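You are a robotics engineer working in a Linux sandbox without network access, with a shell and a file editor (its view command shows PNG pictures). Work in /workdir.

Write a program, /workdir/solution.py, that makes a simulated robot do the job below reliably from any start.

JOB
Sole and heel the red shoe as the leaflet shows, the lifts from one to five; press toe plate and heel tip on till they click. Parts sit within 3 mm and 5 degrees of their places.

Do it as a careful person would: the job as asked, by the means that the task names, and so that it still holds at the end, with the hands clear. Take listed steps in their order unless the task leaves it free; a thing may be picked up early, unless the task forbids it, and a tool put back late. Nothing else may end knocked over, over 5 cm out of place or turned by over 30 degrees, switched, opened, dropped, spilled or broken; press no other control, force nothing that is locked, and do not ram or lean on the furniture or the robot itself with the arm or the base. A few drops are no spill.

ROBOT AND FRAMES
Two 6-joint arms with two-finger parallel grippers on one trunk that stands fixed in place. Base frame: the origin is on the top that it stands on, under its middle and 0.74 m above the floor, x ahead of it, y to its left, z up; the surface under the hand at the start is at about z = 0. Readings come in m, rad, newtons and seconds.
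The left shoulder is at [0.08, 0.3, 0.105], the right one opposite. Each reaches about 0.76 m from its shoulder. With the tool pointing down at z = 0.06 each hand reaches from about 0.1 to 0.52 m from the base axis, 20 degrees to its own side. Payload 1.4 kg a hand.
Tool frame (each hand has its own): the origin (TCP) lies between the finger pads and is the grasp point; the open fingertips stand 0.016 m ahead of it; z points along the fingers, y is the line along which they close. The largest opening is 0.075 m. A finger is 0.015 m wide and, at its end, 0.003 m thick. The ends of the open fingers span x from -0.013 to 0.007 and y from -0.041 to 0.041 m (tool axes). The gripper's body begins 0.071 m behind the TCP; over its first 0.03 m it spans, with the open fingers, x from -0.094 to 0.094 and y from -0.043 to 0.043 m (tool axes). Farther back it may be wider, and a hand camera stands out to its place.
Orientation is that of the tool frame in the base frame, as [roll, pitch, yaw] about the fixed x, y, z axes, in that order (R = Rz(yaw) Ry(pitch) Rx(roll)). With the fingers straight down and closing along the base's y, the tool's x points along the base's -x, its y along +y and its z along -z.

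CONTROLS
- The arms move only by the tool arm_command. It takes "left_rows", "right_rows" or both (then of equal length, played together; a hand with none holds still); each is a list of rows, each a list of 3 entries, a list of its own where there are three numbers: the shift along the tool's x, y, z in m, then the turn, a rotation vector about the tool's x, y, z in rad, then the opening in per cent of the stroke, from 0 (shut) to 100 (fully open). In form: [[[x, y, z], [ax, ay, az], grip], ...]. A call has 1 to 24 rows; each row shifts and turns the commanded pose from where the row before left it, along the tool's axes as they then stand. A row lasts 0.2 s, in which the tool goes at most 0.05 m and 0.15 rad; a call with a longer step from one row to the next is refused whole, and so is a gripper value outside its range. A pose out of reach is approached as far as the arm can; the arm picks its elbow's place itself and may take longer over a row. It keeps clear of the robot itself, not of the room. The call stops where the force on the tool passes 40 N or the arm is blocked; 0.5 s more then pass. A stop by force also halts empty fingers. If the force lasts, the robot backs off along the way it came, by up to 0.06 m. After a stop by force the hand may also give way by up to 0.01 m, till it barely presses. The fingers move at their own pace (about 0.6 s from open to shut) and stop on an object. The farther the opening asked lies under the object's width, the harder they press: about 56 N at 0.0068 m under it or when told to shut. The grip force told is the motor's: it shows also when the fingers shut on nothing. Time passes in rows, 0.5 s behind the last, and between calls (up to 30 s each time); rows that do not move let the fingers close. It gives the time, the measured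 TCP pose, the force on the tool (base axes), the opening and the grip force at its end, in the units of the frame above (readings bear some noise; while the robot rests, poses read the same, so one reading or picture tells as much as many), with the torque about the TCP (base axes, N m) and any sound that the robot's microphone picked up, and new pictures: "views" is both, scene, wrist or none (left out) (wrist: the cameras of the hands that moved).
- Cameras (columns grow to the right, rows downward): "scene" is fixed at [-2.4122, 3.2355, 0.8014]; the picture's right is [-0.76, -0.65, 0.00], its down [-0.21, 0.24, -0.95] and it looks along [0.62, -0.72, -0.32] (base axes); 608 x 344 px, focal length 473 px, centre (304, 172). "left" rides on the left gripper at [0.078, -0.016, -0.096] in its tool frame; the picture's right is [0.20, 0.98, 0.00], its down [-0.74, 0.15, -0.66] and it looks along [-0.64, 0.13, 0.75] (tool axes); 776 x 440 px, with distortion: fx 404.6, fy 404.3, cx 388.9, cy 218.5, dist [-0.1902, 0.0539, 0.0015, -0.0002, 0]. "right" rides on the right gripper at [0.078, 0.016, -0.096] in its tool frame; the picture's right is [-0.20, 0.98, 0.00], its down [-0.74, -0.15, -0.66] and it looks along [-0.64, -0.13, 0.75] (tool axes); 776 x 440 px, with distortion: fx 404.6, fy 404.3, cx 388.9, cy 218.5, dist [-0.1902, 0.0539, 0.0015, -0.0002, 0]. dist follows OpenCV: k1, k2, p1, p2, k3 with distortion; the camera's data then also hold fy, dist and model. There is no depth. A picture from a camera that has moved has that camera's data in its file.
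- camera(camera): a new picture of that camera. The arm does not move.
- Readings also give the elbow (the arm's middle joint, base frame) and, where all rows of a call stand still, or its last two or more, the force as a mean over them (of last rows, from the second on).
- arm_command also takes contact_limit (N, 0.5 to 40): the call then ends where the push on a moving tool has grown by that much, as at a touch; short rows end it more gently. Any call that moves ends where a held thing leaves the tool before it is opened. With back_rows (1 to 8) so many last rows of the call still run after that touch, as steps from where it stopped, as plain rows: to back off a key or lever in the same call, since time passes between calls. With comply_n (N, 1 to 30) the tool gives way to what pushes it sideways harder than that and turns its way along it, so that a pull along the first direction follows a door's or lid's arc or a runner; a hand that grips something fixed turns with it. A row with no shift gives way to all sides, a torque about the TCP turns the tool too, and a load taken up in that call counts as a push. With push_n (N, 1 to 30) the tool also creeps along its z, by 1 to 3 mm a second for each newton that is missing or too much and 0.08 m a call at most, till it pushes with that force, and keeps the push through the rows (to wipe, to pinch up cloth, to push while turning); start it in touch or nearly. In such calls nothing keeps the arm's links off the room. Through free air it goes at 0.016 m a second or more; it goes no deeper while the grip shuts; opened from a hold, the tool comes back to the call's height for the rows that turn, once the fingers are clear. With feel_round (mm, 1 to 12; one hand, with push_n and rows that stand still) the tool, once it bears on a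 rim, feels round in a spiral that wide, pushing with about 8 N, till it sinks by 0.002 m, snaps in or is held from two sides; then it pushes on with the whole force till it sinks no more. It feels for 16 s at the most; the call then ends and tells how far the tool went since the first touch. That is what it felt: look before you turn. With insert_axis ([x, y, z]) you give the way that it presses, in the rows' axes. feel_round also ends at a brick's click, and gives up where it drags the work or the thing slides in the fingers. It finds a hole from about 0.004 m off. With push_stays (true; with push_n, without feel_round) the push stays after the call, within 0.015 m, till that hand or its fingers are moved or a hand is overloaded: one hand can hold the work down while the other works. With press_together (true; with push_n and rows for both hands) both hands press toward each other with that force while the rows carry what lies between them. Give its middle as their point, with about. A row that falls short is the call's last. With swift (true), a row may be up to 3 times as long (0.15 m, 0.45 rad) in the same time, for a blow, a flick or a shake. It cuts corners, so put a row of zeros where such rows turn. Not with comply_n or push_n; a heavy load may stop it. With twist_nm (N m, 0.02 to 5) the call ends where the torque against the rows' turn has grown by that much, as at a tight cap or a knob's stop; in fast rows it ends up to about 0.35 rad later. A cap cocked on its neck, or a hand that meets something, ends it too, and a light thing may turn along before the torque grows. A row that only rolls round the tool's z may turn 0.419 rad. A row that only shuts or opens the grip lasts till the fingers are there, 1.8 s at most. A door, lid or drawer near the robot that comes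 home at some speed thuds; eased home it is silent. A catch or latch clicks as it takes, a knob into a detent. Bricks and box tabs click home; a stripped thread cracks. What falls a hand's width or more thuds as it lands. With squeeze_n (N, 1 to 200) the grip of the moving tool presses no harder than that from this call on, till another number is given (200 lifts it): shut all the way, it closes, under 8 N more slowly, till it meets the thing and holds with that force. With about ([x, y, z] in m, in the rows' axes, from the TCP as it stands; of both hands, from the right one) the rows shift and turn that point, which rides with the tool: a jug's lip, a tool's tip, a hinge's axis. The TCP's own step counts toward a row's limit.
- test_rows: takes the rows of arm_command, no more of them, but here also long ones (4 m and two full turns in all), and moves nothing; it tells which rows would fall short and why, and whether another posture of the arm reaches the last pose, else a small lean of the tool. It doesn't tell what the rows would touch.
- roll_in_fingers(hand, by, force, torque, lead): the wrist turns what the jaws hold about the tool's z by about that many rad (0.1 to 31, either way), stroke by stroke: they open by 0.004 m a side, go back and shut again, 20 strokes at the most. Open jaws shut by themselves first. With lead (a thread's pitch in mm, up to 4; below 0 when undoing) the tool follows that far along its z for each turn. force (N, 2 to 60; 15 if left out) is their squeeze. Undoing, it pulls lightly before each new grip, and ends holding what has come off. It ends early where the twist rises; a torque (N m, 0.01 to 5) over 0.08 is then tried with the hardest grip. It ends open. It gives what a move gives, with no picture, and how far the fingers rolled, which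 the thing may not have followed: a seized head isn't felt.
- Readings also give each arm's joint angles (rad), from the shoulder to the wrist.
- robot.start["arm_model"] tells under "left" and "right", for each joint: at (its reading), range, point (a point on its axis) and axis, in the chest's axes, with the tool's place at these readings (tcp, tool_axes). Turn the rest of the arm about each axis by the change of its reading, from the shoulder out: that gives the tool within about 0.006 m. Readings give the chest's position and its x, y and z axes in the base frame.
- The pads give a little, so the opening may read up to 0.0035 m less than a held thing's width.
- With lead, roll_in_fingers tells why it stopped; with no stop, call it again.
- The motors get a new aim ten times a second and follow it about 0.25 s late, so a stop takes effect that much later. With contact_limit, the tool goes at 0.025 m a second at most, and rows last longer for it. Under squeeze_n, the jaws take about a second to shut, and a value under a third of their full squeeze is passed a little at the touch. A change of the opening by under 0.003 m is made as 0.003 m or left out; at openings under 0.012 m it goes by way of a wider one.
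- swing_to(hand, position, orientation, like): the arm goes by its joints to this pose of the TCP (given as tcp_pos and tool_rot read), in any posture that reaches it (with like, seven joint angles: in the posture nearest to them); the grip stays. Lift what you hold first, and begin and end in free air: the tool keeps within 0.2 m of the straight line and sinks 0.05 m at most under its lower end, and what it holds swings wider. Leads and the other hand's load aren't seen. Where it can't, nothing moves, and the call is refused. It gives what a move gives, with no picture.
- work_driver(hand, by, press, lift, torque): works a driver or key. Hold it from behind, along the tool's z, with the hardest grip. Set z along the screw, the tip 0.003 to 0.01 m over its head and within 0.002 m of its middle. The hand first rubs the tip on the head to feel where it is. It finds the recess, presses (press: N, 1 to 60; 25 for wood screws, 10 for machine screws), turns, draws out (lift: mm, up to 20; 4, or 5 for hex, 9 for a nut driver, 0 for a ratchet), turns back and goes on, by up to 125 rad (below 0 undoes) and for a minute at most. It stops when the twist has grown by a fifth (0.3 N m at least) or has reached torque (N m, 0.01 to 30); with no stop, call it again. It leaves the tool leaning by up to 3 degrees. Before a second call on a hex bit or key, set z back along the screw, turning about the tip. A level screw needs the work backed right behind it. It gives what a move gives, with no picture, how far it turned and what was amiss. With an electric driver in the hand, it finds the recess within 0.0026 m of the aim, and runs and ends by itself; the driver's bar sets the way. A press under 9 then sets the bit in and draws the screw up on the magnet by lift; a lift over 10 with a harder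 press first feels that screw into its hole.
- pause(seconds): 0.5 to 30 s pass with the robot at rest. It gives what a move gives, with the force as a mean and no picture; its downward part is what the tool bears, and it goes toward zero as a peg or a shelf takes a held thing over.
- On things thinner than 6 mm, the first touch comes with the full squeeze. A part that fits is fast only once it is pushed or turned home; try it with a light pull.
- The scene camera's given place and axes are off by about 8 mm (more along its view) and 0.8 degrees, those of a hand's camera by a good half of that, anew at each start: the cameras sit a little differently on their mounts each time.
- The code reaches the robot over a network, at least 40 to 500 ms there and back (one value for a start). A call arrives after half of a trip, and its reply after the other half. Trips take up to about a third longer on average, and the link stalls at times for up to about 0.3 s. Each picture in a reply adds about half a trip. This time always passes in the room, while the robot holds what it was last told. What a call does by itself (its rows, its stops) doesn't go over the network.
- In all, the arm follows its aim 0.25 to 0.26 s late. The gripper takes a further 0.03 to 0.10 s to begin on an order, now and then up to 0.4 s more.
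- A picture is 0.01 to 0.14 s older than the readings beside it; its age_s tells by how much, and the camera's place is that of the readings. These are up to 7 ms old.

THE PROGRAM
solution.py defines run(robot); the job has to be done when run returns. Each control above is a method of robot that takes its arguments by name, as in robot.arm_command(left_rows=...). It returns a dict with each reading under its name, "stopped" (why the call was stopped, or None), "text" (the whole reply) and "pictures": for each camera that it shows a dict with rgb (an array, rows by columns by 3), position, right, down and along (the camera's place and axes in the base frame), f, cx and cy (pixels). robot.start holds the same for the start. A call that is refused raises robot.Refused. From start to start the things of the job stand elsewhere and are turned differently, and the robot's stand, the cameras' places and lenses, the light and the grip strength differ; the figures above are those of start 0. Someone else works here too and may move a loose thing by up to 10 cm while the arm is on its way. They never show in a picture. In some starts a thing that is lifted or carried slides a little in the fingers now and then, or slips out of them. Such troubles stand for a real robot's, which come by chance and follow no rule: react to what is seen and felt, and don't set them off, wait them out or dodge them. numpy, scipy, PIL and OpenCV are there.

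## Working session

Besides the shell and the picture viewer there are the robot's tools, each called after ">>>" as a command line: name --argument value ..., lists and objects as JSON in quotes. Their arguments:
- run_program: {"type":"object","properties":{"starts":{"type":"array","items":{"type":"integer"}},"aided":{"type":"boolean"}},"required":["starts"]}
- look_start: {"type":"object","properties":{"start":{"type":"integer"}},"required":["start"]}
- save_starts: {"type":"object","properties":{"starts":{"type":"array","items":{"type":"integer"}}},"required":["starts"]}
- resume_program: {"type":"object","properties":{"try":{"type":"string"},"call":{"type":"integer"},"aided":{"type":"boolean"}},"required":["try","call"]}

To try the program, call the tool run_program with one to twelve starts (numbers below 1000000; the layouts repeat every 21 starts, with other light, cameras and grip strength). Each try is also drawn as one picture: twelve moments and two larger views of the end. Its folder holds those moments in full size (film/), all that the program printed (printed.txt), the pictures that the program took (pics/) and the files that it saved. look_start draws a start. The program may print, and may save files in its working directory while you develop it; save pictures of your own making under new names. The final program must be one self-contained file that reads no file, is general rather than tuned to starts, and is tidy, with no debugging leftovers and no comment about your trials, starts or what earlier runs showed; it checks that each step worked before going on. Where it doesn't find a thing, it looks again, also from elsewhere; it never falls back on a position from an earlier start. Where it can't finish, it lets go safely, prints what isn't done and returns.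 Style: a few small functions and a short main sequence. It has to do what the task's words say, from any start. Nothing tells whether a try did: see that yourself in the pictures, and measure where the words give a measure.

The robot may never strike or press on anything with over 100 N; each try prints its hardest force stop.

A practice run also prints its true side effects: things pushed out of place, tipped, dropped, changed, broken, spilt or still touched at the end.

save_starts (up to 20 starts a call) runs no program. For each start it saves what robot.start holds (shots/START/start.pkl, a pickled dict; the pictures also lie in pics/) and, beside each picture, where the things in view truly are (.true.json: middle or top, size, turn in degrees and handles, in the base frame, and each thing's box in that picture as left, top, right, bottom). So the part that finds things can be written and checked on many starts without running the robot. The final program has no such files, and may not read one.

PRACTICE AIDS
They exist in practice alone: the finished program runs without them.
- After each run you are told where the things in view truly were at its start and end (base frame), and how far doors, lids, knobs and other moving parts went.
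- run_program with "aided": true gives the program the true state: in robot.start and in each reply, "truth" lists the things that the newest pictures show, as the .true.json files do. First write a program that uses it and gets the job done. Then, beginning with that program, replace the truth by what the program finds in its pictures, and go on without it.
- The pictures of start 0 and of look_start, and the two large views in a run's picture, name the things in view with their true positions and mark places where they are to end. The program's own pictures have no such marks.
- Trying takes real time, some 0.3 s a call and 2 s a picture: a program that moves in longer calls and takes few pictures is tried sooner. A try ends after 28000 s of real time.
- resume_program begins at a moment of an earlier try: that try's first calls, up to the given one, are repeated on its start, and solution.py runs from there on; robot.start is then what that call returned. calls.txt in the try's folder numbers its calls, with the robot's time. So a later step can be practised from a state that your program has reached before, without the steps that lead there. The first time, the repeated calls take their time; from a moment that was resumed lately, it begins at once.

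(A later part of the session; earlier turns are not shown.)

```bash
cd /workdir; cat src/c_vision.py lib.py models.py
```

```text
FOCAL, CENTRE, CANVAS = 404.6, np.array([480., 270.]), (960, 540)
LENS = np.array([[FOCAL, 0, CENTRE[0]], [0, FOCAL, CENTRE[1]], [0, 0, 1]])


def project(points):
    return FOCAL * points[..., :2] / np.maximum(points[..., 2:], 0.02) + CENTRE


def pixels(image, uv):
    return image[np.clip(np.rint(uv[..., 1]).astype(int), 0, CANVAS[1] - 1),
                 np.clip(np.rint(uv[..., 0]).astype(int), 0, CANVAS[0] - 1)]


def hidden(points, eye, planes, margin):
    """Which points the eye cannot see for a convex solid, given by its planes."""
    out = points @ planes[:, :3].T + planes[:, 3] - margin
    rate = (eye - points) @ planes[:, :3].T
    t = -out / np.where(np.abs(rate) < 1e-9, 1e-9, rate)
    enter = np.where(rate <= -1e-9, t, 0).max(1).clip(0)
    return enter < np.where(rate > -1e-9, t, 1).min(1).clip(None, 1)


class View:
    """An undistorted hand camera picture with its colour gradients. Poses are in its frame."""

    def __init__(self, picture):
        lens = np.array([[picture["f"], 0, picture["cx"]], [0, picture["fy"], picture["cy"]], [0, 0, 1]])
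        maps = cv2.initUndistortRectifyMap(lens, np.array(picture["dist"], float), None, LENS, CANVAS, cv2.CV_32FC1)
        raw = picture["rgb"].astype(np.float32)
        self.rgb = cv2.remap(raw, *maps, cv2.INTER_CUBIC, borderMode=cv2.BORDER_REPLICATE).clip(0, 255)
        self.inside = cv2.erode(cv2.remap(np.ones(raw.shape[:2], np.uint8), *maps, cv2.INTER_NEAREST), np.ones((9, 9))) > 0
        smooth = cv2.GaussianBlur(np.log(self.rgb + 30), (0, 0), 0.7)
        self.gx, self.gy = cv2.Scharr(smooth, -1, 1, 0) / 32, cv2.Scharr(smooth, -1, 0, 1) / 32
        self.blockers, self.maps = [], {}

    def edges(self, shape, T, blockers=()):
        """The shape's edge points in sight: index, place, and the edge's normal in the picture."""
        eye = inv(T)[:3, 3]
        sight = unit(eye - shape.points)
        points = shape.points + shape.radii[:, None] * unit(np.cross(shape.tangents, sight))
        seen = (shape.walls * sight).sum(1) >= 0.2 * norm(shape.walls, axis=1)
        X = apply(T, points)
        seen &= pixels(self.inside, project(X)) & (X[:, 2] > 0.03)
        for owner, planes, _ in shape.solids:
            k = np.flatnonzero(seen & (shape.owners != owner))
            seen[k] = ~hidden(points[k], eye, planes, 0.2 * MM)
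        for other, U in [*self.blockers, *blockers]:
            back = inv(U)
            for _, planes, _ in other.solids:
                k = np.flatnonzero(seen)
                seen[k] = ~hidden(apply(back, X[k]), back[:3, 3], planes, 1.0 * MM)
        along = project(X + 1e-4 * shape.tangents @ T[:3, :3].T) - project(X)
        k = np.flatnonzero(seen)
        return k, points[k], unit(along[k] @ [[0, 1], [-1, 0]])

    def measure(self, uv, normals, reach):
        """Offset and firmness of the best edge along each normal, nearer ones being preferred."""
        steps = np.arange(-reach - 1, reach + 1.1, 0.5)
        grid = (uv[:, None] + steps[:, None] * normals[:, None]).astype(np.float32)
        gx, gy = (cv2.remap(g, grid, None, cv2.INTER_CUBIC) for g in (self.gx, self.gy))
        nx, ny = normals.T[:, :, None, None]
        power = norm(gx * nx + gy * ny, axis=2)
        firm = (power - norm(gy * nx - gx * ny, axis=2)).clip(0)
        firm = (firm ** 2 / (firm ** 2 + 0.03 ** 2))[:, 1:-1]
        a, b, c = power[:, :-2], power[:, 1:-1], power[:, 2:]
        firm *= (b >= a) & (b > c) & (b > 0.3 * power.max(1, keepdims=True))
        best = np.arange(len(uv)), (firm * b ** 0.3 * np.exp(-(steps[1:-1] / reach) ** 2)).argmax(1)
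        bend = np.minimum(a[best] - 2 * b[best] + c[best], -1e-9)
        return steps[1:-1][best[1]] + (0.25 * (a[best] - c[best]) / bend).clip(-0.5, 0.5), firm[best]

    def refine(self, shape, T, prior, sigma, blockers=(), reaches=(6, 4, 3, 2, 2)):
        """Pull the pose T onto the picture's edges, held softly to the prior pose."""
        H, hold = np.zeros((6, 6)), np.diag(1 / np.asarray(sigma) ** 2)
        for reach in reaches:
            _, points, normals = self.edges(shape, T, blockers)
            if len(points) < 12:
                return Fit(T, 0., 0., H)
            uv = project(apply(T, points))
            offsets, firm = self.measure(uv, normals, reach)
            target = (uv * normals).sum(1) + offsets
            for _ in range(3):
                X = apply(T, points)
                miss = target - (project(X) * normals).sum(1)
                pull = FOCAL / X[:, 2:] * np.c_[normals, -(normals * X[:, :2]).sum(1) / X[:, 2]] @ T[:3, :3]
                J = np.c_[pull, np.cross(points, pull)]
                weight = 0.5 * firm / (1 + (miss / (0.3 * reach)) ** 2)
                H = J.T * weight @ J
                T = T @ exp(np.linalg.solve(H + hold, J.T @ (weight * miss) - hold @ log(inv(prior) @ T)))
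        support = firm * np.exp(-(miss / 1.2) ** 2)
        return Fit(T, support.mean(), len(points) / len(shape.points), H)

    def response(self, blur):
        """For eight directions, how near each pixel is to an edge across that direction."""
        if blur not in self.maps:
            maps = []
            for angle in np.arange(8) * np.pi / 8:
                c, s = float(np.cos(angle)), float(np.sin(angle))
                firm = (norm(self.gx * c + self.gy * s, axis=2) - 1.5 * norm(self.gy * c - self.gx * s, axis=2)).clip(0)
                firm = cv2.blur(firm ** 2 / (firm ** 2 + 0.03 ** 2), (3, 3)) * self.inside
                maps.append(cv2.GaussianBlur(cv2.dilate(firm, np.ones((blur, blur))), (0, 0), blur / 2))
            self.maps[blur] = np.stack(maps, -1)
        return self.maps[blur]

    def free(self, blockers):
        """Mask of the picture outside the blockers."""
        mask = self.inside.astype(np.uint8)
        for shape, T in [*self.blockers, *blockers]:
            for _, _, corners in shape.solids:
                outline = cv2.convexHull(project(apply(T, corners)).clip(-3000, 3000).astype(np.int32))
                cv2.fillConvexPoly(mask, outline, 0)
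        return cv2.erode(mask, np.ones((7, 7))) > 0

    def scores(self, shape, T, moves, blur, free):
        """How well the shape's outline lies on edges, for many moves away from the pose T."""
        always = np.flatnonzero(~shape.walls.any(1) & (shape.radii == 0))
        k = always[np.linspace(0, len(always) - 1, 70).astype(int)]
        R = (T[:3, :3] @ Rotation.from_rotvec(moves[:, 3:]).as_matrix()).transpose(0, 2, 1).astype(np.float32)
        X = shape.points[k].astype(np.float32) @ R + apply(T, moves[:, :3]).astype(np.float32)[:, None]
        D = shape.tangents[k].astype(np.float32) @ R
        along = D[..., :2] * X[..., 2:] - X[..., :2] * D[..., 2:]
        way = np.rint(np.arctan2(along[..., 0], -along[..., 1]) * 8 / np.pi).astype(int) % 8
        u, v = np.moveaxis(np.rint(project(X)).clip(0, np.array(CANVAS) - 1).astype(int), -1, 0)
        seen = free[v, u]
        return (self.response(blur)[v, u, way] * seen).sum(1) / (0.6 * seen.sum(1) + 0.4 * len(k))

    def search(self, shape, T, span, sigma, blockers=(), count=3000):
        """The best fits of the shape within span (three shifts, three turns) of the pose T."""
        rng, free, span = np.random.default_rng(0), self.free(blockers), np.array(span, float)
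        moves = rng.uniform(-1, 1, (count, 6)) * span
        moves[0] = 0
        score = np.concatenate([self.scores(shape, T, m, 7, free) for m in np.array_split(moves, 1 + count // 4000)])
        moves = moves[np.argsort(-score)[:40]]
        size = np.ptp(shape.points, axis=0).max()
        for blur in (7, 7, 5, 3, 3):
            step = 0.6 * blur * norm(T[:3, 3]) / FOCAL * np.r_[1, 1, 1, [2 / size] * 3]
            near = moves[:, None] + rng.normal(size=(len(moves), 40, 6)) * np.minimum(step, 0.4 * span)
            near[:, 0] = moves
            near = near.clip(-1.3 * span, 1.3 * span)
            score = self.scores(shape, T, near.reshape(-1, 6), blur, free).reshape(len(moves), -1)
            moves, score = near[np.arange(len(moves)), score.argmax(1)], score.max(1)
        fits, tried = [], []
        for move in moves[np.argsort(-score)]:
            if len(tried) < 3 and all(np.abs((move - m) / step).max() > 2 for m in tried):
                tried.append(move)
                prior = T @ exp(move * (np.asarray(sigma) > span))
                fits.append(self.refine(shape, T @ exp(move), prior, sigma, blockers))
        return sorted(fits, key=lambda fit: -fit.support * min(fit.share, 0.4))
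import collections
Fit=collections.namedtuple('Fit','pose support share info')
for f in ('a_geom','b_shape','c_vision'): exec(open(f'/workdir/src/{f}.py').read())
import pickle
np.set_printoptions(precision=3,suppress=True,linewidth=200)
def draw(view,items,sc=1,box=None):
    im=view.rgb.astype(np.uint8)[:,:,::-1].copy()
    if box is None: box=(0,0,*CANVAS)
    x0,y0,x1,y1=box;im=cv2.resize(im[y0:y1,x0:x1],None,fx=sc,fy=sc,interpolation=cv2.INTER_CUBIC)
    for it in items:
        _,p,n=view.edges(*it)
        if not len(p): continue
        uv=project(apply(it[1],p));d,f=view.measure(uv,n,2)
        for u,dd,ff in zip(uv,d,f):
            cv2.circle(im,tuple(np.rint(((u-[x0,y0]+.5)*sc-.5)*16).astype(int)),int(10*max(1,sc/2)),(0,255,0) if ff*np.exp(-(dd/1.2)**2)>.3 else (255,0,255),-1,cv2.LINE_AA,4)
    return im
from lib import *
def bent(xy,top,prof):
    """closed loop lifted onto profile, split at the bends"""
    xy=np.array(xy,float);out=[]
    for a,b in zip(xy,np.roll(xy,-1,0)):
        out.append(a)
        for x in sorted(prof[:2],key=lambda x:abs(x-a[0])):
            if (a[0]-x)*(b[0]-x)<0: out.append(a+(b-a)*(x-a[0])/(b[0]-a[0]))
    out=np.array(out+[out[0]]);return np.c_[out,top+np.interp(out[:,0],prof[:2],[0,prof[2]])]
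FLAT=(1e4,2e4,0)
def slab(xy,thick,holes=(),prof=FLAT,hr=2.3,solids=True):
    s=Shape();top=bent(xy,thick,prof);s.line(top).line(top-[0,0,thick],wall=1)
    for x,y in holes: s.ring(x,y,thick+np.interp(x,prof[:2],[0,prof[2]]),hr)
    if solids:
        for a,b in zip([-1e5,*prof[:2]],[*prof[:2],1e5]):
            c=top[(top[:,0]>=a-1e-6)&(top[:,0]<=b+1e-6)]
            if len(c)>2: s.solid(np.r_[c,c-[0,0,thick]])
    return s
def mirror(h): h=np.array(h,float);return np.r_[h*[1,-1],h[::-1]]
P0=dict(
 welt=np.array([(-22,0),(-21.5,-5),(-19.5,-9.5),(-14,-14.5),(-6,-19),(2,-21.7),(12,-24),(24,-25.2),(38,-25.8),(62,-26),(74,-28.5),(88,-32.5),(102,-36.3),(120,-40.4),(136,-42.3),(148,-42),(162,-40.5),(176,-37.7),(188,-34),(198,-29),(204,-22),(207.5,-13),(208,-6),(206,2),(202,8),(194,14.5),(184,20.7),(172,26),(160,29.3),(148,32),(136,33.8),(120,34.1),(104,32.7),(90,31),(76,28.3),(62,26.4),(38,25.8),(24,24.7),(12,23.3),(2,21),(-6,18.3),(-14,14),(-19.5,9),(-21.5,5)],float),
 pocket=np.array([(129.5,-29.5),(130.5,-31.5),(133,-32.4),(146,-31.7),(160,-30.3),(172,-28),(180.5,-25.6),(182.5,-23),(182.5,8.5),(181,11.3),(171,15.5),(160,19),(146,22.2),(133,24.3),(130.5,23.5),(129.5,21.5)],float),
 groove=np.array([15.5,124.5,8.8,5.]), prof=np.array([43.,114.,34.]), pins=np.array([24.,190.5,3.,-19.]), pin=np.array([2.,39.,9.5]), depth=np.array([4.,4.]),
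 plate=np.array([-5.,119.,-40.,40.,-103.]), screw=np.array([4.,109.5,-30.,30.,-100.,4.5]),
 sole=np.array([5.,2.3,0.]), shank=np.array([16.5,123.5,8.,4.,3.5,2.3]),
 cork=np.array([(130.5,-28.8),(131.3,-30.6),(133.3,-31.4),(146,-30.7),(160,-29.3),(172,-27),(179.6,-24.8),(181,-22.6),(181,8.),(180,10.4),(171,14.5),(160,18),(146,21.2),(133.3,23.3),(131.3,22.6),(130.5,20.8)],float),
 toe=np.array([(182.5,-34.3),(190,-31),(197,-27),(202.5,-21),(205.7,-13),(206.3,-6),(204.5,1.5),(200.5,7),(193,13),(182.5,19.6)],float), th=np.array([4.,4.,6.,6.5,2.3,2.3]),
 heel=np.array([(0,2.5),(.02,7),(.06,11),(.14,15),(.26,19),(.4,21.8),(.56,23.7),(.75,24.6),(1,25)],float),
 lifts=np.array([(-22,39,1),(-21,38.5,.955),(-20,38,.91),(-19.3,37.6,.865),(-18.6,37.2,.82),(-18,36.8,.77)],float),
 boards=np.array([130,115,88,125,10.]),
 finger=np.array([7,16,3,-2.7,7.2,-11,25,-52,-40,2.6,3.4]),
)
def rrect(x0,x1,w,r):
    a=np.radians([0,30,60,90]);return np.concatenate([np.c_[cx+r*np.cos(a+k*np.pi/2),cy+r*np.sin(a+k*np.pi/2)] for k,(cx,cy) in enumerate([(x1-r,w-r),(x0+r,w-r),(x0+r,r-w),(x1-r,r-w)])])
def build(P,names=None,solids=True):
    S={};prof=tuple(P['prof']);hp=[(0,0),(P['pins'][0],0)];tp=[(P['pins'][1],P['pins'][2]),(P['pins'][1],P['pins'][3])]
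    want=lambda n:names is None or n in names
    if want('shoe'):
        s=Shape();top=bent(P['welt'],0,prof);s.line(top).line(top-[0,0,P['depth'][1]],wall=1)
        for xy in (rrect(*P['groove']),P['pocket']):
            t=bent(xy,0,prof);s.line(t).line(t-[0,0,P['depth'][0]],wall=-1)
        for (x,y),z0,z1 in [(hp[0],4,P['pin'][1]-4),(hp[1],4,P['pin'][1]-4),(tp[0],prof[2]+1,prof[2]+P['pin'][2]-3),(tp[1],prof[2]+1,prof[2]+P['pin'][2]-3)]:
            for sg in (1,-1): s.line([(x,y,z0),(x,y,z1)],1,radius=sg*P['pin'][0])
        x0,x1,y0,y1,z=P['plate']
        c=np.array([(x0,y0,z),(x1,y0,z),(x1,y1,z),(x0,y1,z),(x0,y0,z)])
        a,b,c0,c1,z,r=P['screw']
        for x in (a,b):
            for y in (c0,c1): s.ring(x,y,z,r,2)
        if solids:
            for a,b in zip([-1e5,*prof[:2]],[*prof[:2],1e5]):
                c=top[(top[:,0]>=a-1e-6)&(top[:,0]<=b+1e-6)]-[0,0,1]
                s.solid(np.r_[c,np.c_[c[:,:2],np.interp(c[:,0],[80,150,208],[-62,-15,12])]])
            s.solid([(30+20*np.cos(a),20*np.sin(a),z) for a in np.arange(6) for z in (-60,-103)])
        S['shoe']=s
    if want('sole'):
        w=P['welt'];n=unit(np.roll(w,-1,0)-np.roll(w,1,0))@[[0,-1],[1,0]]
        S['sole']=slab(w+n*P['sole'][2],P['sole'][0],hp+tp,prof,P['sole'][1],solids)
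    if want('shank'): S['shank']=slab(rrect(*P['shank'][:4]),P['shank'][4],hp[1:],prof,P['shank'][5],solids)
    if want('cork'): S['cork']=slab(P['cork']-[156,-4],P['th'][0],solids=solids)
    if want('toe'): S['toe']=slab(P['toe']-[194,-8],P['th'][1],np.array(tp)-[194,-8],hr=P['th'][4],solids=solids)
    for i,(a,b,w) in enumerate(P['lifts']):
        n=f'lift{i+1}' if i<5 else 'tip'
        if want(n): S[n]=slab(mirror(P['heel']*[b-a,w]+[a,0]),P['th'][2 if i<5 else 3],hp if i<5 else (),hr=P['th'][5],solids=solids)
    for n,(a,b) in (('boardL',P['boards'][:2]),('boardR',P['boards'][2:4])):
        if want(n):
            c=np.array([(-a,-b,0),(a,-b,0),(a,b,0),(-a,b,0),(-a,-b,0)])
            S[n]=Shape().line(c+[0,0,P['boards'][4]],gap=5.03).line(c,wall=1,gap=5.03)
    return S
def fingers(width,P=P0,solids=True):
    fx,tz,ty,rx,ky,kz,uy,uz,bx,by,py=P['finger'];s=Shape()
    for sg in (1,-1):
        f=lambda L:[(x,sg*(y+width*500),z) for x,y,z in L]
        s.line(f([(fx,ty,tz),(fx,ky,kz),(fx,ky+(uy-ky)*.75,kz+(uz-kz)*.75)]),gap=1.03).line(f([(fx,0,tz),(rx,0,tz),(bx,by,-37)]),gap=1.53).line(f([(fx,0,tz),(fx,ty,tz)]),gap=.73)
        if solids:
            s.solid(f([(fx,0,tz),(fx,ty,tz),(rx,0,tz),(rx,ty,tz),(fx,ky,kz),(fx,1,kz),(-22,1,kz),(-22,ky,kz)]))
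            s.solid(f([(fx,ky,kz),(fx,1,kz),(-22,1,kz),(-22,ky,kz),(fx,uy,uz),(fx,uy+1,-62),(fx,3,-62),(-60,3,-62),(-60,uy,-62)]))
    if solids: s.solid([(x,y,z) for x in (-94,7) for y in (-45,45) for z in (-100,-71)]).solid([(x,y,z) for x in (-5,8) for y in (-25+width*500,24+width*500) for z in (-80,-66)])
    return s
```

```bash
cd /workdir; cat base.py ex1.py fitkin.py sfm.py tmp/t1.py mont.py
```

```text
import numpy as np
from scipy.spatial.transform import Rotation as Rot
class Kin:
    def __init__(s, model, chest):
        keep=[0,1,3,4,5,6]
        s.at=np.array(model['at'])[keep]; s.range=np.array(model['range'])[keep]
        s.point=np.array(model['point'])[keep]+chest
        s.axis=np.array(model['axis'])[keep]; s.axis/=np.linalg.norm(s.axis,axis=1)[:,None]
        s.tcp=np.array(model['tcp'])+chest
        s.R=Rot.from_matrix(np.array(model['tool_axes']).T).as_matrix()
    def fk(s,q,jac=False):
        R=np.eye(3);t=np.zeros(3);A=[];P=[]
        for a,p,d in zip(s.axis,s.point,q-s.at):
            A.append(R@a);P.append(R@p+t)
            Q=Rot.from_rotvec(a*d).as_matrix()
            t=t+R@(p-Q@p);R=R@Q
        p=R@s.tcp+t
        if jac:
            A=np.array(A);return p,R@s.R,np.hstack([np.cross(A,p-np.array(P)),A]).T
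        return p,R@s.R
    def ik(s,p,R,q=None):
        q=s.at.copy() if q is None else q.copy()
        for _ in range(60):
            a,B,J=s.fk(q,True)
            e=np.r_[p-a,Rot.from_matrix(R@B.T).as_rotvec()]
            if np.abs(e).max()<1e-5: return q
            d=np.linalg.solve(J.T@J+1e-6*np.eye(6),J.T@e)
            q+=d*min(1,0.3/np.abs(d).max())
        return None
    def margin(s,p,R):
        q=s.ik(np.array(p,float),R)
        return -1 if q is None else min((q-s.range[:,0]).min(),(s.range[:,1]-q).min())
import cv2, pickle, time
np.set_printoptions(precision=4, suppress=True, linewidth=200)
DOWN = np.diag([-1., 1., -1.])
SH = {'left': np.array([.06, .3]), 'right': np.array([.06, -.3])}
def rot(yaw=0., pitch=0., roll=0.):
    return Rot.from_euler('xyz', [roll, pitch, yaw], degrees=True).as_matrix() @ DOWN
def lean(h, p, yaw, out=0.):
    """tool heading yaw (absolute), fingers leaning radially outward by `out` degrees"""
    d = np.array(p[:2]) - SH[h]; d /= np.linalg.norm(d)
    return np.array(p, float), Rot.from_rotvec(np.radians(out) * np.array([d[1], -d[0], 0])).as_matrix() @ rot(yaw)
LOG = []
class Rig:
    def __init__(s, robot):
        s.robot = robot; s.r = robot.start; s.grip = {'left': 100, 'right': 100}
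        s.cmd = {h: s.pose(h) for h in s.grip}
        s.kin = {h: Kin(robot.start['arm_model'][h], np.array(robot.start['chest position'])) for h in s.grip}
        s.keep('start', s.r)
    def keep(s, tag, r):
        s.r = r
        LOG.append((tag, {k: v for k, v in r.items()}))
    def pose(s, h):
        return np.array(s.r[h + '_tcp_pos']), Rot.from_euler('xyz', s.r[h + '_tool_rot']).as_matrix()
    def path(s, h, p, R, n, straight):
        p0, R0 = s.cmd[h]
        if straight:
            w = Rot.from_matrix(R0.T @ R).as_rotvec()
            return [(p0 + (p - p0) * t, R0 @ Rot.from_rotvec(w * t).as_matrix()) for t in np.linspace(0, 1, n + 1)]
        K = s.kin[h]; q0 = K.ik(p0, R0); q1 = K.ik(p, R)
        return [(p0, R0)] + [K.fk(q0 + (q1 - q0) * t) for t in np.linspace(0, 1, n + 1)[1:-1]] + [(p, R)]
    def rows(s, h, way):
        return [[(A.T @ (b - a)).tolist(), Rot.from_matrix(A.T @ B).as_rotvec().tolist(), s.grip[h]] for (a, A), (b, B) in zip(way, way[1:])]
    def move(s, tag='', views='none', step=0.03, still=0, kw={}, straight=False, **goals):
        n = 1
        for h, (p, R) in list(goals.items()):
            m = s.kin[h].margin(p, R)
            if m < 0.01:
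                print(tag, h, 'UNREACHABLE', m); del goals[h]; continue
            p0, R0 = s.cmd[h]
            n = max(n, int(np.ceil(np.linalg.norm(np.array(p) - p0) / step)), int(np.ceil(Rot.from_matrix(R0.T @ R).magnitude() / 0.11)))
        if not goals: return
        n = min(n, 24 - still)
        args = {h + '_rows': s.rows(h, s.path(h, np.array(p, float), R, n, straight)) + [[[0, 0, 0], [0, 0, 0], s.grip[h]]] * still for h, (p, R) in goals.items()}
        r = s.robot.arm_command(views=views, **args, **kw)
        s.keep(tag, r)
        for h, (p, R) in goals.items():
            s.cmd[h] = (np.array(p, float), R)
            q, Q = s.pose(h)
            print(tag, h, 'err mm', ((q - p) * 1000).round(1), 'deg', np.degrees(Rot.from_matrix(Q @ R.T).as_rotvec()).round(1), 'F', r[h + '_ft_force'], r['stopped'], r['time'], [k for k in r if 'reach' in k])
        return r
def dump():
    pickle.dump(LOG, open('log.pkl', 'wb'))
def least(g, h, p, yaw, extra=0):
    for out in range(-20, 50, 3):
        P = lean(h, p, yaw, out)
        if g.kin[h].margin(*P) > 0.04: return lean(h, p, yaw, out + extra)
def run(robot):
    g = Rig(robot)
    T = {t['name'] + ('L' if t['centre'][1] > 0 else 'R'): np.array(t['centre']) for t in robot.start['truth']}
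    bl, br = T['parts boardL'], T['parts boardR']
    def L(x, y, z, yaw, e=0, v='wrist'):
        P = least(g, 'left', [x, y, z], yaw, e)
        if P: g.move('L', v, left=P, still=1)
    def R(x, y, z, yaw, e=0, v='wrist'):
        P = least(g, 'right', [x, y, z], yaw, e)
        if P: g.move('R', v, right=P, still=1)
    try:
        for dx, dy, z, yaw in [(-.05, 0, .16, 0), (-.13, 0, .08, 0), (-.05, 0, .08, 0), (0.04, 0, .07, 10), (0, -.05, .10, 50), (.08, -.04, .07, 90), (-.06, -.04, .07, 90), (0, -.06, .07, 80), (0, .02, .1, -40), (.07, .02, .07, -60), (-.05, -.03, .16, 60)]:
            R(max(br[0] + dx, .17), br[1] + dy, z, yaw)
        R(.2, -.25, .1, 0, v='none')
        L(.2, .3, .16, 0, v='none')
        L(.15, .15, .10, -60, v='none')
        for o in (100, 70, 40, 15, 0, 100):
            g.grip = {'left': o, 'right': o}
            g.move('F', 'wrist', still=4, left=g.cmd['left'], right=g.cmd['right'])
        for yaw in (-90, -45, 0, 35):
            g.move('V', 'wrist', still=1, left=(np.array([.19, .12, .06]), rot(yaw)), right=(np.array([.19, -.02, .09]), rot(90, -40)))
        g.grip['left'] = 0
        for yaw in (35, 0, -90):
            g.move('V', 'wrist', still=4, left=(np.array([.19, .10, .06]), rot(yaw)), right=(np.array([.19, -.0, .07]), rot(90, -40)))
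    finally:
        dump()
from sfm import *
from kin import Kin
from scipy.optimize import least_squares
def torque(K,q):
    p,R,J=K.fk(q,True);A=J[3:].T
    Rr=np.eye(3);t=np.zeros(3);P=[]
    for a,pp,d in zip(K.axis,K.point,q-K.at):
        P.append(Rr@pp+t);Q=Rot.from_rotvec(a*d).as_matrix();t=t+Rr@(pp-Q@pp);Rr=Rr@Q
    P=np.array(P)
    ms=[(1,1.3,(P[1]+P[2])/2),(2,1.0,(P[2]+P[3])/2),(3,.45,(P[3]+P[4])/2),(4,.4,P[5]),(5,.7,p+R@[.01,0,-.1])]
    return np.array([sum(A[j]@np.cross(c-P[j],[0,0,-9.81*m]) for k,m,c in ms if k>=j) for j in range(6)])
def fit(run,h,comp=True,back=False,show=True):
    F,st,T,X=pickle.load(open(run+'/sfm.pkl','rb'))
    K=Kin(st['arm_model'][h],np.array([0,0,.105]));F=[c for c in F if c['hand']==h]
    prev=None
    for c in F:
        c['dir']=np.zeros(6) if prev is None else np.tanh((c['q']-prev)/.02);prev=c['q'];c['tau']=torque(K,c['q'])
    F=[c for c in F if c['n']>40]
    if len(F)<8: return
    def res(x,raw=False):
        out=[];G=Rot.from_rotvec(x[3:6]).as_matrix();M=Rot.from_rotvec(x[16:19]).as_matrix()
        for c in F:
            p0,R0=K.fk(c['q']);p,R=K.fk(c['q']+x[7:13]+x[19:25]*c['tau']+x[25:31]*c['dir'])
            D=R@R0.T;pc=p+D@(c['position']-p0)+R@x[13:16];Rc=D@camR(c)@M
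            out.append(np.r_[(G@pc*(1+x[6])+x[:3]-c['tb'])*1e3,np.degrees(Rot.from_matrix(G@Rc@c['Rb'].T).as_rotvec())])
        out=np.array(out)
        if raw: return out
        return np.r_[(out/([.5]*3+[.1]*3)).ravel(),x[7:13]/.05,x[13:16]/.005,x[16:19]/.01,x[19:25]/(.02 if comp else 1e-7),x[25:31]/(.01 if back else 1e-7)]
    s=least_squares(res,np.zeros(31),x_scale=.01,loss='soft_l1');x=s.x;r=res(x,True)
    print(run,h,len(F),'comp',comp,'back',back,'rms',r.std(0).round(2));
    if show:
        print('  gauge',x[:3]*1e3,np.degrees(x[3:6]),x[6]);print('  off',np.degrees(x[7:13]).round(2),'mount',(x[13:16]*1e3).round(1),np.degrees(x[16:19]).round(2));print('  comp',np.degrees(x[19:25]).round(3),'back',np.degrees(x[25:31]).round(3))
    return r,F
if __name__=='__main__':
    for run,h in [('runs/005_start3','left'),('runs/005_start12','left'),('runs/005_start8','left'),('runs/005_start3','right')]:
        fit(run,h,False,False);fit(run,h,True,False);fit(run,h,True,True)
import sys,pickle,numpy as np,cv2
from scipy.spatial.transform import Rotation as Rot
from scipy.sparse import lil_matrix,coo_matrix
import scipy.sparse as sp, scipy.sparse.linalg as spl
from geo import *
np.set_printoptions(precision=4,suppress=True,linewidth=200)
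def frames(run,hands=('left','right')):
    L=pickle.load(open(run+'/log.pkl','rb'));out=[]
    for t,r in L:
        for h in hands:
            if h in r.get('pictures',{}):
                c=dict(r['pictures'][h]);c['hand']=h;c['q']=np.array(r[h+'_joint angles'])[[0,1,3,4,5,6]]
                c['tcp']=np.array(r[h+'_tcp_pos']);c['Rt']=Rot.from_euler('xyz',r[h+'_tool_rot']).as_matrix();c['F']=r[h+'_ft_force'];c['tq']=r[h+'_wrist_torque'];c['tag']=t
                out.append(c)
    return out,L[0][1]
def project(X,R,t,k):
    Y=np.einsum('nji,nj->ni',R,X-t);x=Y[:,0]/Y[:,2];y=Y[:,1]/Y[:,2];r=x*x+y*y
    g=1+k[:,4]*r+k[:,5]*r*r;p1,p2=k[:,6],k[:,7]
    return np.c_[k[:,0]*(x*g+2*p1*x*y+p2*(r+2*x*x))+k[:,2],k[:,1]*(y*g+p1*(r+2*y*y)+2*p2*x*y)+k[:,3]]
def tracks(F):
    sift=cv2.SIFT_create(contrastThreshold=0.015);feat=[]
    for h in ('left','right'):
        G=[cv2.cvtColor(c['rgb'],7) for c in F if c['hand']==h]
        if not G: continue
        m=cv2.dilate((np.percentile(np.array(G),85,axis=0)<85).astype(np.uint8),np.ones((13,13)))
        for c in F:
            if c['hand']==h: c['mask']=255*(1-m)
    for c in F:
        kp,d=sift.detectAndCompute(cv2.cvtColor(c['rgb'],7),c['mask'])
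        keep=[i for i,k in enumerate(kp) if k.size<9]
        uv=np.array([kp[i].pt for i in keep])-0.25;d=d[keep];d=np.sqrt(d/d.sum(1,keepdims=True))
        feat.append((uv,d,rays(c,uv)))
    par={}
    def find(a):
        while par.setdefault(a,a)!=a: par[a]=par[par[a]];a=par[a]
        return a
    for i in range(len(F)):
        for j in range(i):
            S=feat[i][1]@feat[j][1].T
            b=np.array(F[i]['position'])-F[j]['position']
            n=np.cross(feat[i][2],b);n/=np.linalg.norm(n,axis=1)[:,None]
            S=np.where(np.abs(n@feat[j][2].T)<0.07+0.006/np.linalg.norm(b),S,0)
            a=S.argmax(1);s=np.sort(S,1)[:,-2:];d=np.sqrt(np.maximum(2-2*s,0))
            ok=np.where((d[:,1]<0.75*d[:,0])&(S.argmax(0)[a]==np.arange(len(a)))&(d[:,1]<.45))[0]
            if len(ok)<15: continue
            ni=feat[i][2][ok]@camR(F[i]);nj=feat[j][2][a[ok]]@camR(F[j])
            E,inl=cv2.findEssentialMat(ni[:,:2]/ni[:,2:],nj[:,:2]/nj[:,2:],np.eye(3),cv2.RANSAC,0.999,1.0/400)
            if inl is None or inl.sum()<14: continue
            for k in ok[inl.ravel()>0]: par[find((i,k))]=find((j,a[k]))
    T={}
    for a in list(par): T.setdefault(find(a),[]).append(a)
    T=[t for t in T.values() if len(t)>=3 and len({a for a,_ in t})==len(t)]
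    return [[(i,feat[i][0][k]) for i,k in t] for t in T]
def ba(F,T,free_k=True):
    X=np.array([tri([F[i] for i,_ in t],[u for _,u in t])[0] for t in T])
    ok=[all(0.05<(x-F[i]['position'])@F[i]['along']<1.2 for i,_ in t) for x,t in zip(X,T)]
    T=[t for t,o in zip(T,ok) if o];X=X[ok]
    ci=np.array([i for t in T for i,_ in t]);pi=np.array([j for j,t in enumerate(T) for _ in t]);uv=np.array([u for t in T for _,u in t])
    R0=Rot.from_matrix([camR(c) for c in F]).as_matrix();t0=np.array([c['position'] for c in F]);hi=np.array([c['hand']=='right' for c in F]).astype(int)
    k0=np.array([[404.6,404.3,388.9,218.5,-.1902,.0539,.0015,-.0002]]*2);ks=np.array([1,1,1,1,.01,.01,.001,.001])
    C=np.zeros((len(F),6));k=np.zeros((2,8));n=len(ci)
    def res(C,k,X): return (project(X[pi],(Rot.from_rotvec(C[:,3:]).as_matrix()@R0)[ci],(t0+C[:,:3])[ci],(k0+k*ks)[hi[ci]])-uv)
    for it in range(40):
        r=res(C,k,X);sc=max(0.4,12*0.75**it);w=1/np.sqrt(1+(r**2).sum(1)/sc**2)/0.4
        rows=[];cols=[];vals=[]
        def add(d,col): rows.append(np.arange(2*n));cols.append(np.repeat(col,2));vals.append((d*w[:,None]).ravel())
        for a in range(6): e=np.zeros(6);e[a]=1e-6;add((res(C+e,k,X)-r)/1e-6,ci*6+a)
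        o=6*len(F)
        for a in range(8): e=np.zeros(8);e[a]=1e-3;add((res(C,k+e,X)-r)/1e-3,o+hi[ci]*8+a)
        for a in range(3): e=np.zeros(3);e[a]=1e-6;add((res(C,k,X+e)-r)/1e-6,o+16+pi*3+a)
        J=coo_matrix((np.concatenate(vals),(np.concatenate(rows),np.concatenate(cols))),shape=(2*n,o+16+X.size)).tocsr()
        P=np.r_[np.tile([1/.006]*3+[1/.04]*3,len(F)),np.full(16,1/10 if free_k and it>12 else 1e4),np.zeros(X.size)]**2
        H=J.T@J+sp.diags(P+np.r_[np.zeros(o+16),np.full(X.size,1e3)])
        d=spl.spsolve(H.tocsc(),-(J.T@(r*w[:,None]).ravel()+P*np.r_[C.ravel(),k.ravel(),X.ravel()]))
        C+=d[:o].reshape(-1,6);k+=d[o:o+16].reshape(2,8);X+=d[o+16:].reshape(-1,3)
    e=np.linalg.norm(res(C,k,X),axis=1)
    print('pts',len(X),'obs',n,'median err',np.median(e),'inl',(e<1).mean());print(k*ks)
    for i,c in enumerate(F):
        c['tb']=t0[i]+C[i,:3];c['Rb']=Rot.from_rotvec(C[i,3:]).as_matrix()@R0[i];c['kb']=(k0+k*ks)[hi[i]];c['n']=((ci==i)&(e<1)).sum()
        print(i,c['hand'],c['n'],(C[i,:3]*1000).round(1),np.degrees(C[i,3:]).round(2))
    return X
if __name__=='__main__':
    run=sys.argv[1];F,st=frames(run);T=tracks(F);X=ba(F,T)
    pickle.dump((F,st,T,X),open(run+'/sfm.pkl','wb'))
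import sys,time; sys.path.insert(0,'.')
from models import *
from sfm import frames
from mont import mont
S=build(P0)
def camT(c):
    T=np.eye(4);T[:3,:3]=Rotation.from_matrix(np.array([c['right'],c['down'],c['along']]).T).as_matrix();T[:3,3]=c['position'];return T
def toolT(c):
    T=np.eye(4);T[:3,:3]=c['Rt'];T[:3,3]=c['tcp'];return T
out=[]
for run,i in [('runs/005_start3',3),('runs/005_start12',2),('runs/005_start8',3),('runs/005_start8',8)]:
    F,st=frames(run,('left',));c=F[i];t=time.time();v=View(c);C=camT(c);g=fingers(.075)
    f=v.search(g,inv(C)@toolT(c),[.012]*3+[0]*3,[.02]*3+[.01]*3)[0];print('fing',f[1:3],log(inv(toolT(c))@C@f.pose),time.time()-t);v.blockers=[(g,f.pose)]
    fs=v.search(S['shoe'],inv(C)@level([.345,.21,.12],-88*DEG),[.04,.04,.025,.08,.08,.25],[.1]*3+[.1,.1,.5],count=40000)
    print([x[1:3] for x in fs],log(C@fs[0].pose),time.time()-t)
    a=draw(v,[(S['shoe'],fs[0].pose)]);v.blockers=[];b=draw(v,[(g,f.pose)]);a[b[:,:,1]==255]=b[b[:,:,1]==255];out.append(a)
mont(out,'tmp/m.png',2,1)
import sys,cv2,numpy as np,glob
def mont(files,out,cols=2,sc=1.0,flip=True):
    ims=[]
    for f in files:
        im=cv2.imread(f) if isinstance(f,str) else f
        if flip: im=im[::-1,::-1].copy()
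        if sc!=1: im=cv2.resize(im,None,fx=sc,fy=sc,interpolation=cv2.INTER_AREA if sc<1 else cv2.INTER_CUBIC)
        if isinstance(f,str): cv2.putText(im,f.split('/')[-1][:-4],(4,14),0,0.5,(0,255,255),1)
        ims.append(im)
    H=max(i.shape[0] for i in ims);W=max(i.shape[1] for i in ims)
    ims=[np.pad(i,((0,H-i.shape[0]),(0,W-i.shape[1]),(0,0))) for i in ims]
    while len(ims)%cols: ims.append(np.zeros_like(ims[0]))
    cv2.imwrite(out,np.vstack([np.hstack(ims[i:i+cols]) for i in range(0,len(ims),cols)]))
if __name__=='__main__':
    mont(sys.argv[3:],'tmp/m.png',int(sys.argv[1]),float(sys.argv[2]))
```

```bash
cd /workdir; ls runs/005_start3/pics | head -80; python3 tmp/t1.py; ls start0/pics shots/0 shots/0/pics; cat shots/3/pics/000_left.true.json | head -c 2500
```

```text
000_left.json
000_left.png
000_right.json
000_right.png
000_scene.json
000_scene.png
002_left.json
002_left.png
003_left.json
003_left.png
005_left.json
005_left.png
006_left.json
006_left.png
007_left.json
007_left.png
008_left.json
008_left.png
010_left.json
010_left.png
011_left.json
011_left.png
012_left.json
012_left.png
014_left.json
014_left.png
015_left.json
015_left.png
016_left.json
016_left.png
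018_left.json
018_left.png
019_left.json
019_left.png
020_left.json
020_left.png
022_left.json
022_left.png
023_left.json
023_left.png
024_left.json
024_left.png
025_left.json
025_left.png
027_left.json
027_left.png
028_left.json
028_left.png
029_left.json
029_left.png
030_left.json
030_left.png
032_left.json
032_left.png
033_left.json
033_left.png
034_left.json
034_left.png
036_left.json
036_left.png
037_left.json
037_left.png
039_left.json
039_left.png
042_right.json
042_right.png
043_right.json
043_right.png
044_right.json
044_right.png
046_right.json
046_right.png
047_right.json
047_right.png
048_right.json
048_right.png
050_right.json
050_right.png
051_right.json
051_right.png
fing (np.float64(0.5292729246250364), 1.0) [-0.0068  0.0045  0.012   0.0012  0.0218 -0.0059] 1.0636210441589355
[(np.float64(0.6167149556196339), 0.6544117647058824), (np.float64(0.6112134630897859), 0.6544117647058824), (np.float64(0.5910114606385959), 0.6534926470588235)] [ 0.3436  0.1921  0.1096  0.0043 -0.1191 -1.5281] 1.61995267868042
fing (np.float64(0.5388937563373913), 1.0) [-0.0064  0.0009  0.0074  0.0046  0.0266 -0.0075] 0.9964084625244141
[(np.float64(0.6823511220703198), 0.5643382352941176), (np.float64(0.6823057801382838), 0.5643382352941176), (np.float64(0.6820945532068253), 0.5643382352941176)] [ 0.3506  0.1846  0.1186  0.0039 -0.1202 -1.5958] 1.4667272567749023
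fing (np.float64(0.5460206651000737), 1.0) [-0.0005 -0.0011  0.0127  0.0065  0.0267 -0.0059] 0.9155588150024414
[(np.float64(0.6265644854358479), 0.6654411764705882), (np.float64(0.626471124476075), 0.6663602941176471), (np.float64(0.6247613264047561), 0.6663602941176471)] [ 0.3385  0.1979  0.1143  0.046  -0.0733 -1.5081] 1.4024410247802734
fing (np.float64(0.5111261211738654), 1.0) [-0.0001 -0.0006  0.0127  0.0053  0.0228 -0.0064] 0.8819117546081543
[(np.float64(0.6336811096027578), 0.6020220588235294), (np.float64(0.633054983957008), 0.6020220588235294), (np.float64(0.6317028026406182), 0.6020220588235294)] [ 0.3456  0.2079  0.119   0.0411 -0.0222 -1.5196] 1.3105387687683105
shots/0:
pics
start.pkl

shots/0/pics:
000_left.json
000_left.png
000_left.true.json
000_right.json
000_right.png
000_right.true.json
000_scene.json
000_scene.png
000_scene.true.json

start0/pics:
000_left.json
000_left.png
000_right.json
000_right.png
000_scene.json
000_scene.png
{"time_s": 0.0, "things": [{"name": "cork filler", "centre": [0.256, 0.359, 0.022], "size": [0.05, 0.054, 0.004], "yaw": -111.0, "tilt": 0, "foot_top_z": [0.02, 0.024]}, {"name": "leather sole", "centre": [0.376, 0.371, 0.04], "size": [0.23, 0.078, 0.039], "yaw": -111.0, "tilt": 0, "foot_top_z": [0.02, 0.059], "box": [331, -28, 680, 206]}, {"name": "heel lift", "centre": [0.319, -0.195, 0.023], "size": [0.061, 0.05, 0.006], "yaw": -122.0, "tilt": 0, "foot_top_z": [0.02, 0.026]}, {"name": "heel lift", "centre": [0.294, -0.072, 0.023], "size": [0.059, 0.048, 0.006], "yaw": -122.0, "tilt": 0, "foot_top_z": [0.02, 0.026]}, {"name": "heel lift", "centre": [0.439, -0.162, 0.023], "size": [0.058, 0.046, 0.006], "yaw": -122.0, "tilt": 0, "foot_top_z": [0.02, 0.026]}, {"name": "heel lift", "centre": [0.366, -0.119, 0.023], "size":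 [0.056, 0.041, 0.006], "yaw": -122.0, "tilt": 0, "foot_top_z": [0.02, 0.026]}, {"name": "rubber heel tip", "centre": [0.389, -0.242, 0.023], "size": [0.055, 0.038, 0.006], "yaw": -122.0, "tilt": 0, "foot_top_z": [0.02, 0.027]}, {"name": "parts board", "centre": [0.321, 0.392, 0.027], "size": [0.26, 0.23, 0.054], "yaw": -111.0, "tilt": 0, "foot_top_z": [0.0, 0.054], "box": [269, -25, 784, 240]}, {"name": "leaflet", "centre": [0.599, 0.28, 0.133], "size": [0.42, 0.193, 0.265], "yaw": -89.0, "tilt": 0, "foot_top_z": [0.0, 0.265], "box": [-6, 195, 637, 454]}, {"name": "parts board", "centre": [0.341, -0.159, 0.01], "size": [0.176, 0.25, 0.02], "yaw": -122.0, "tilt": 0, "foot_top_z": [0.0, 0.02]}]}
```

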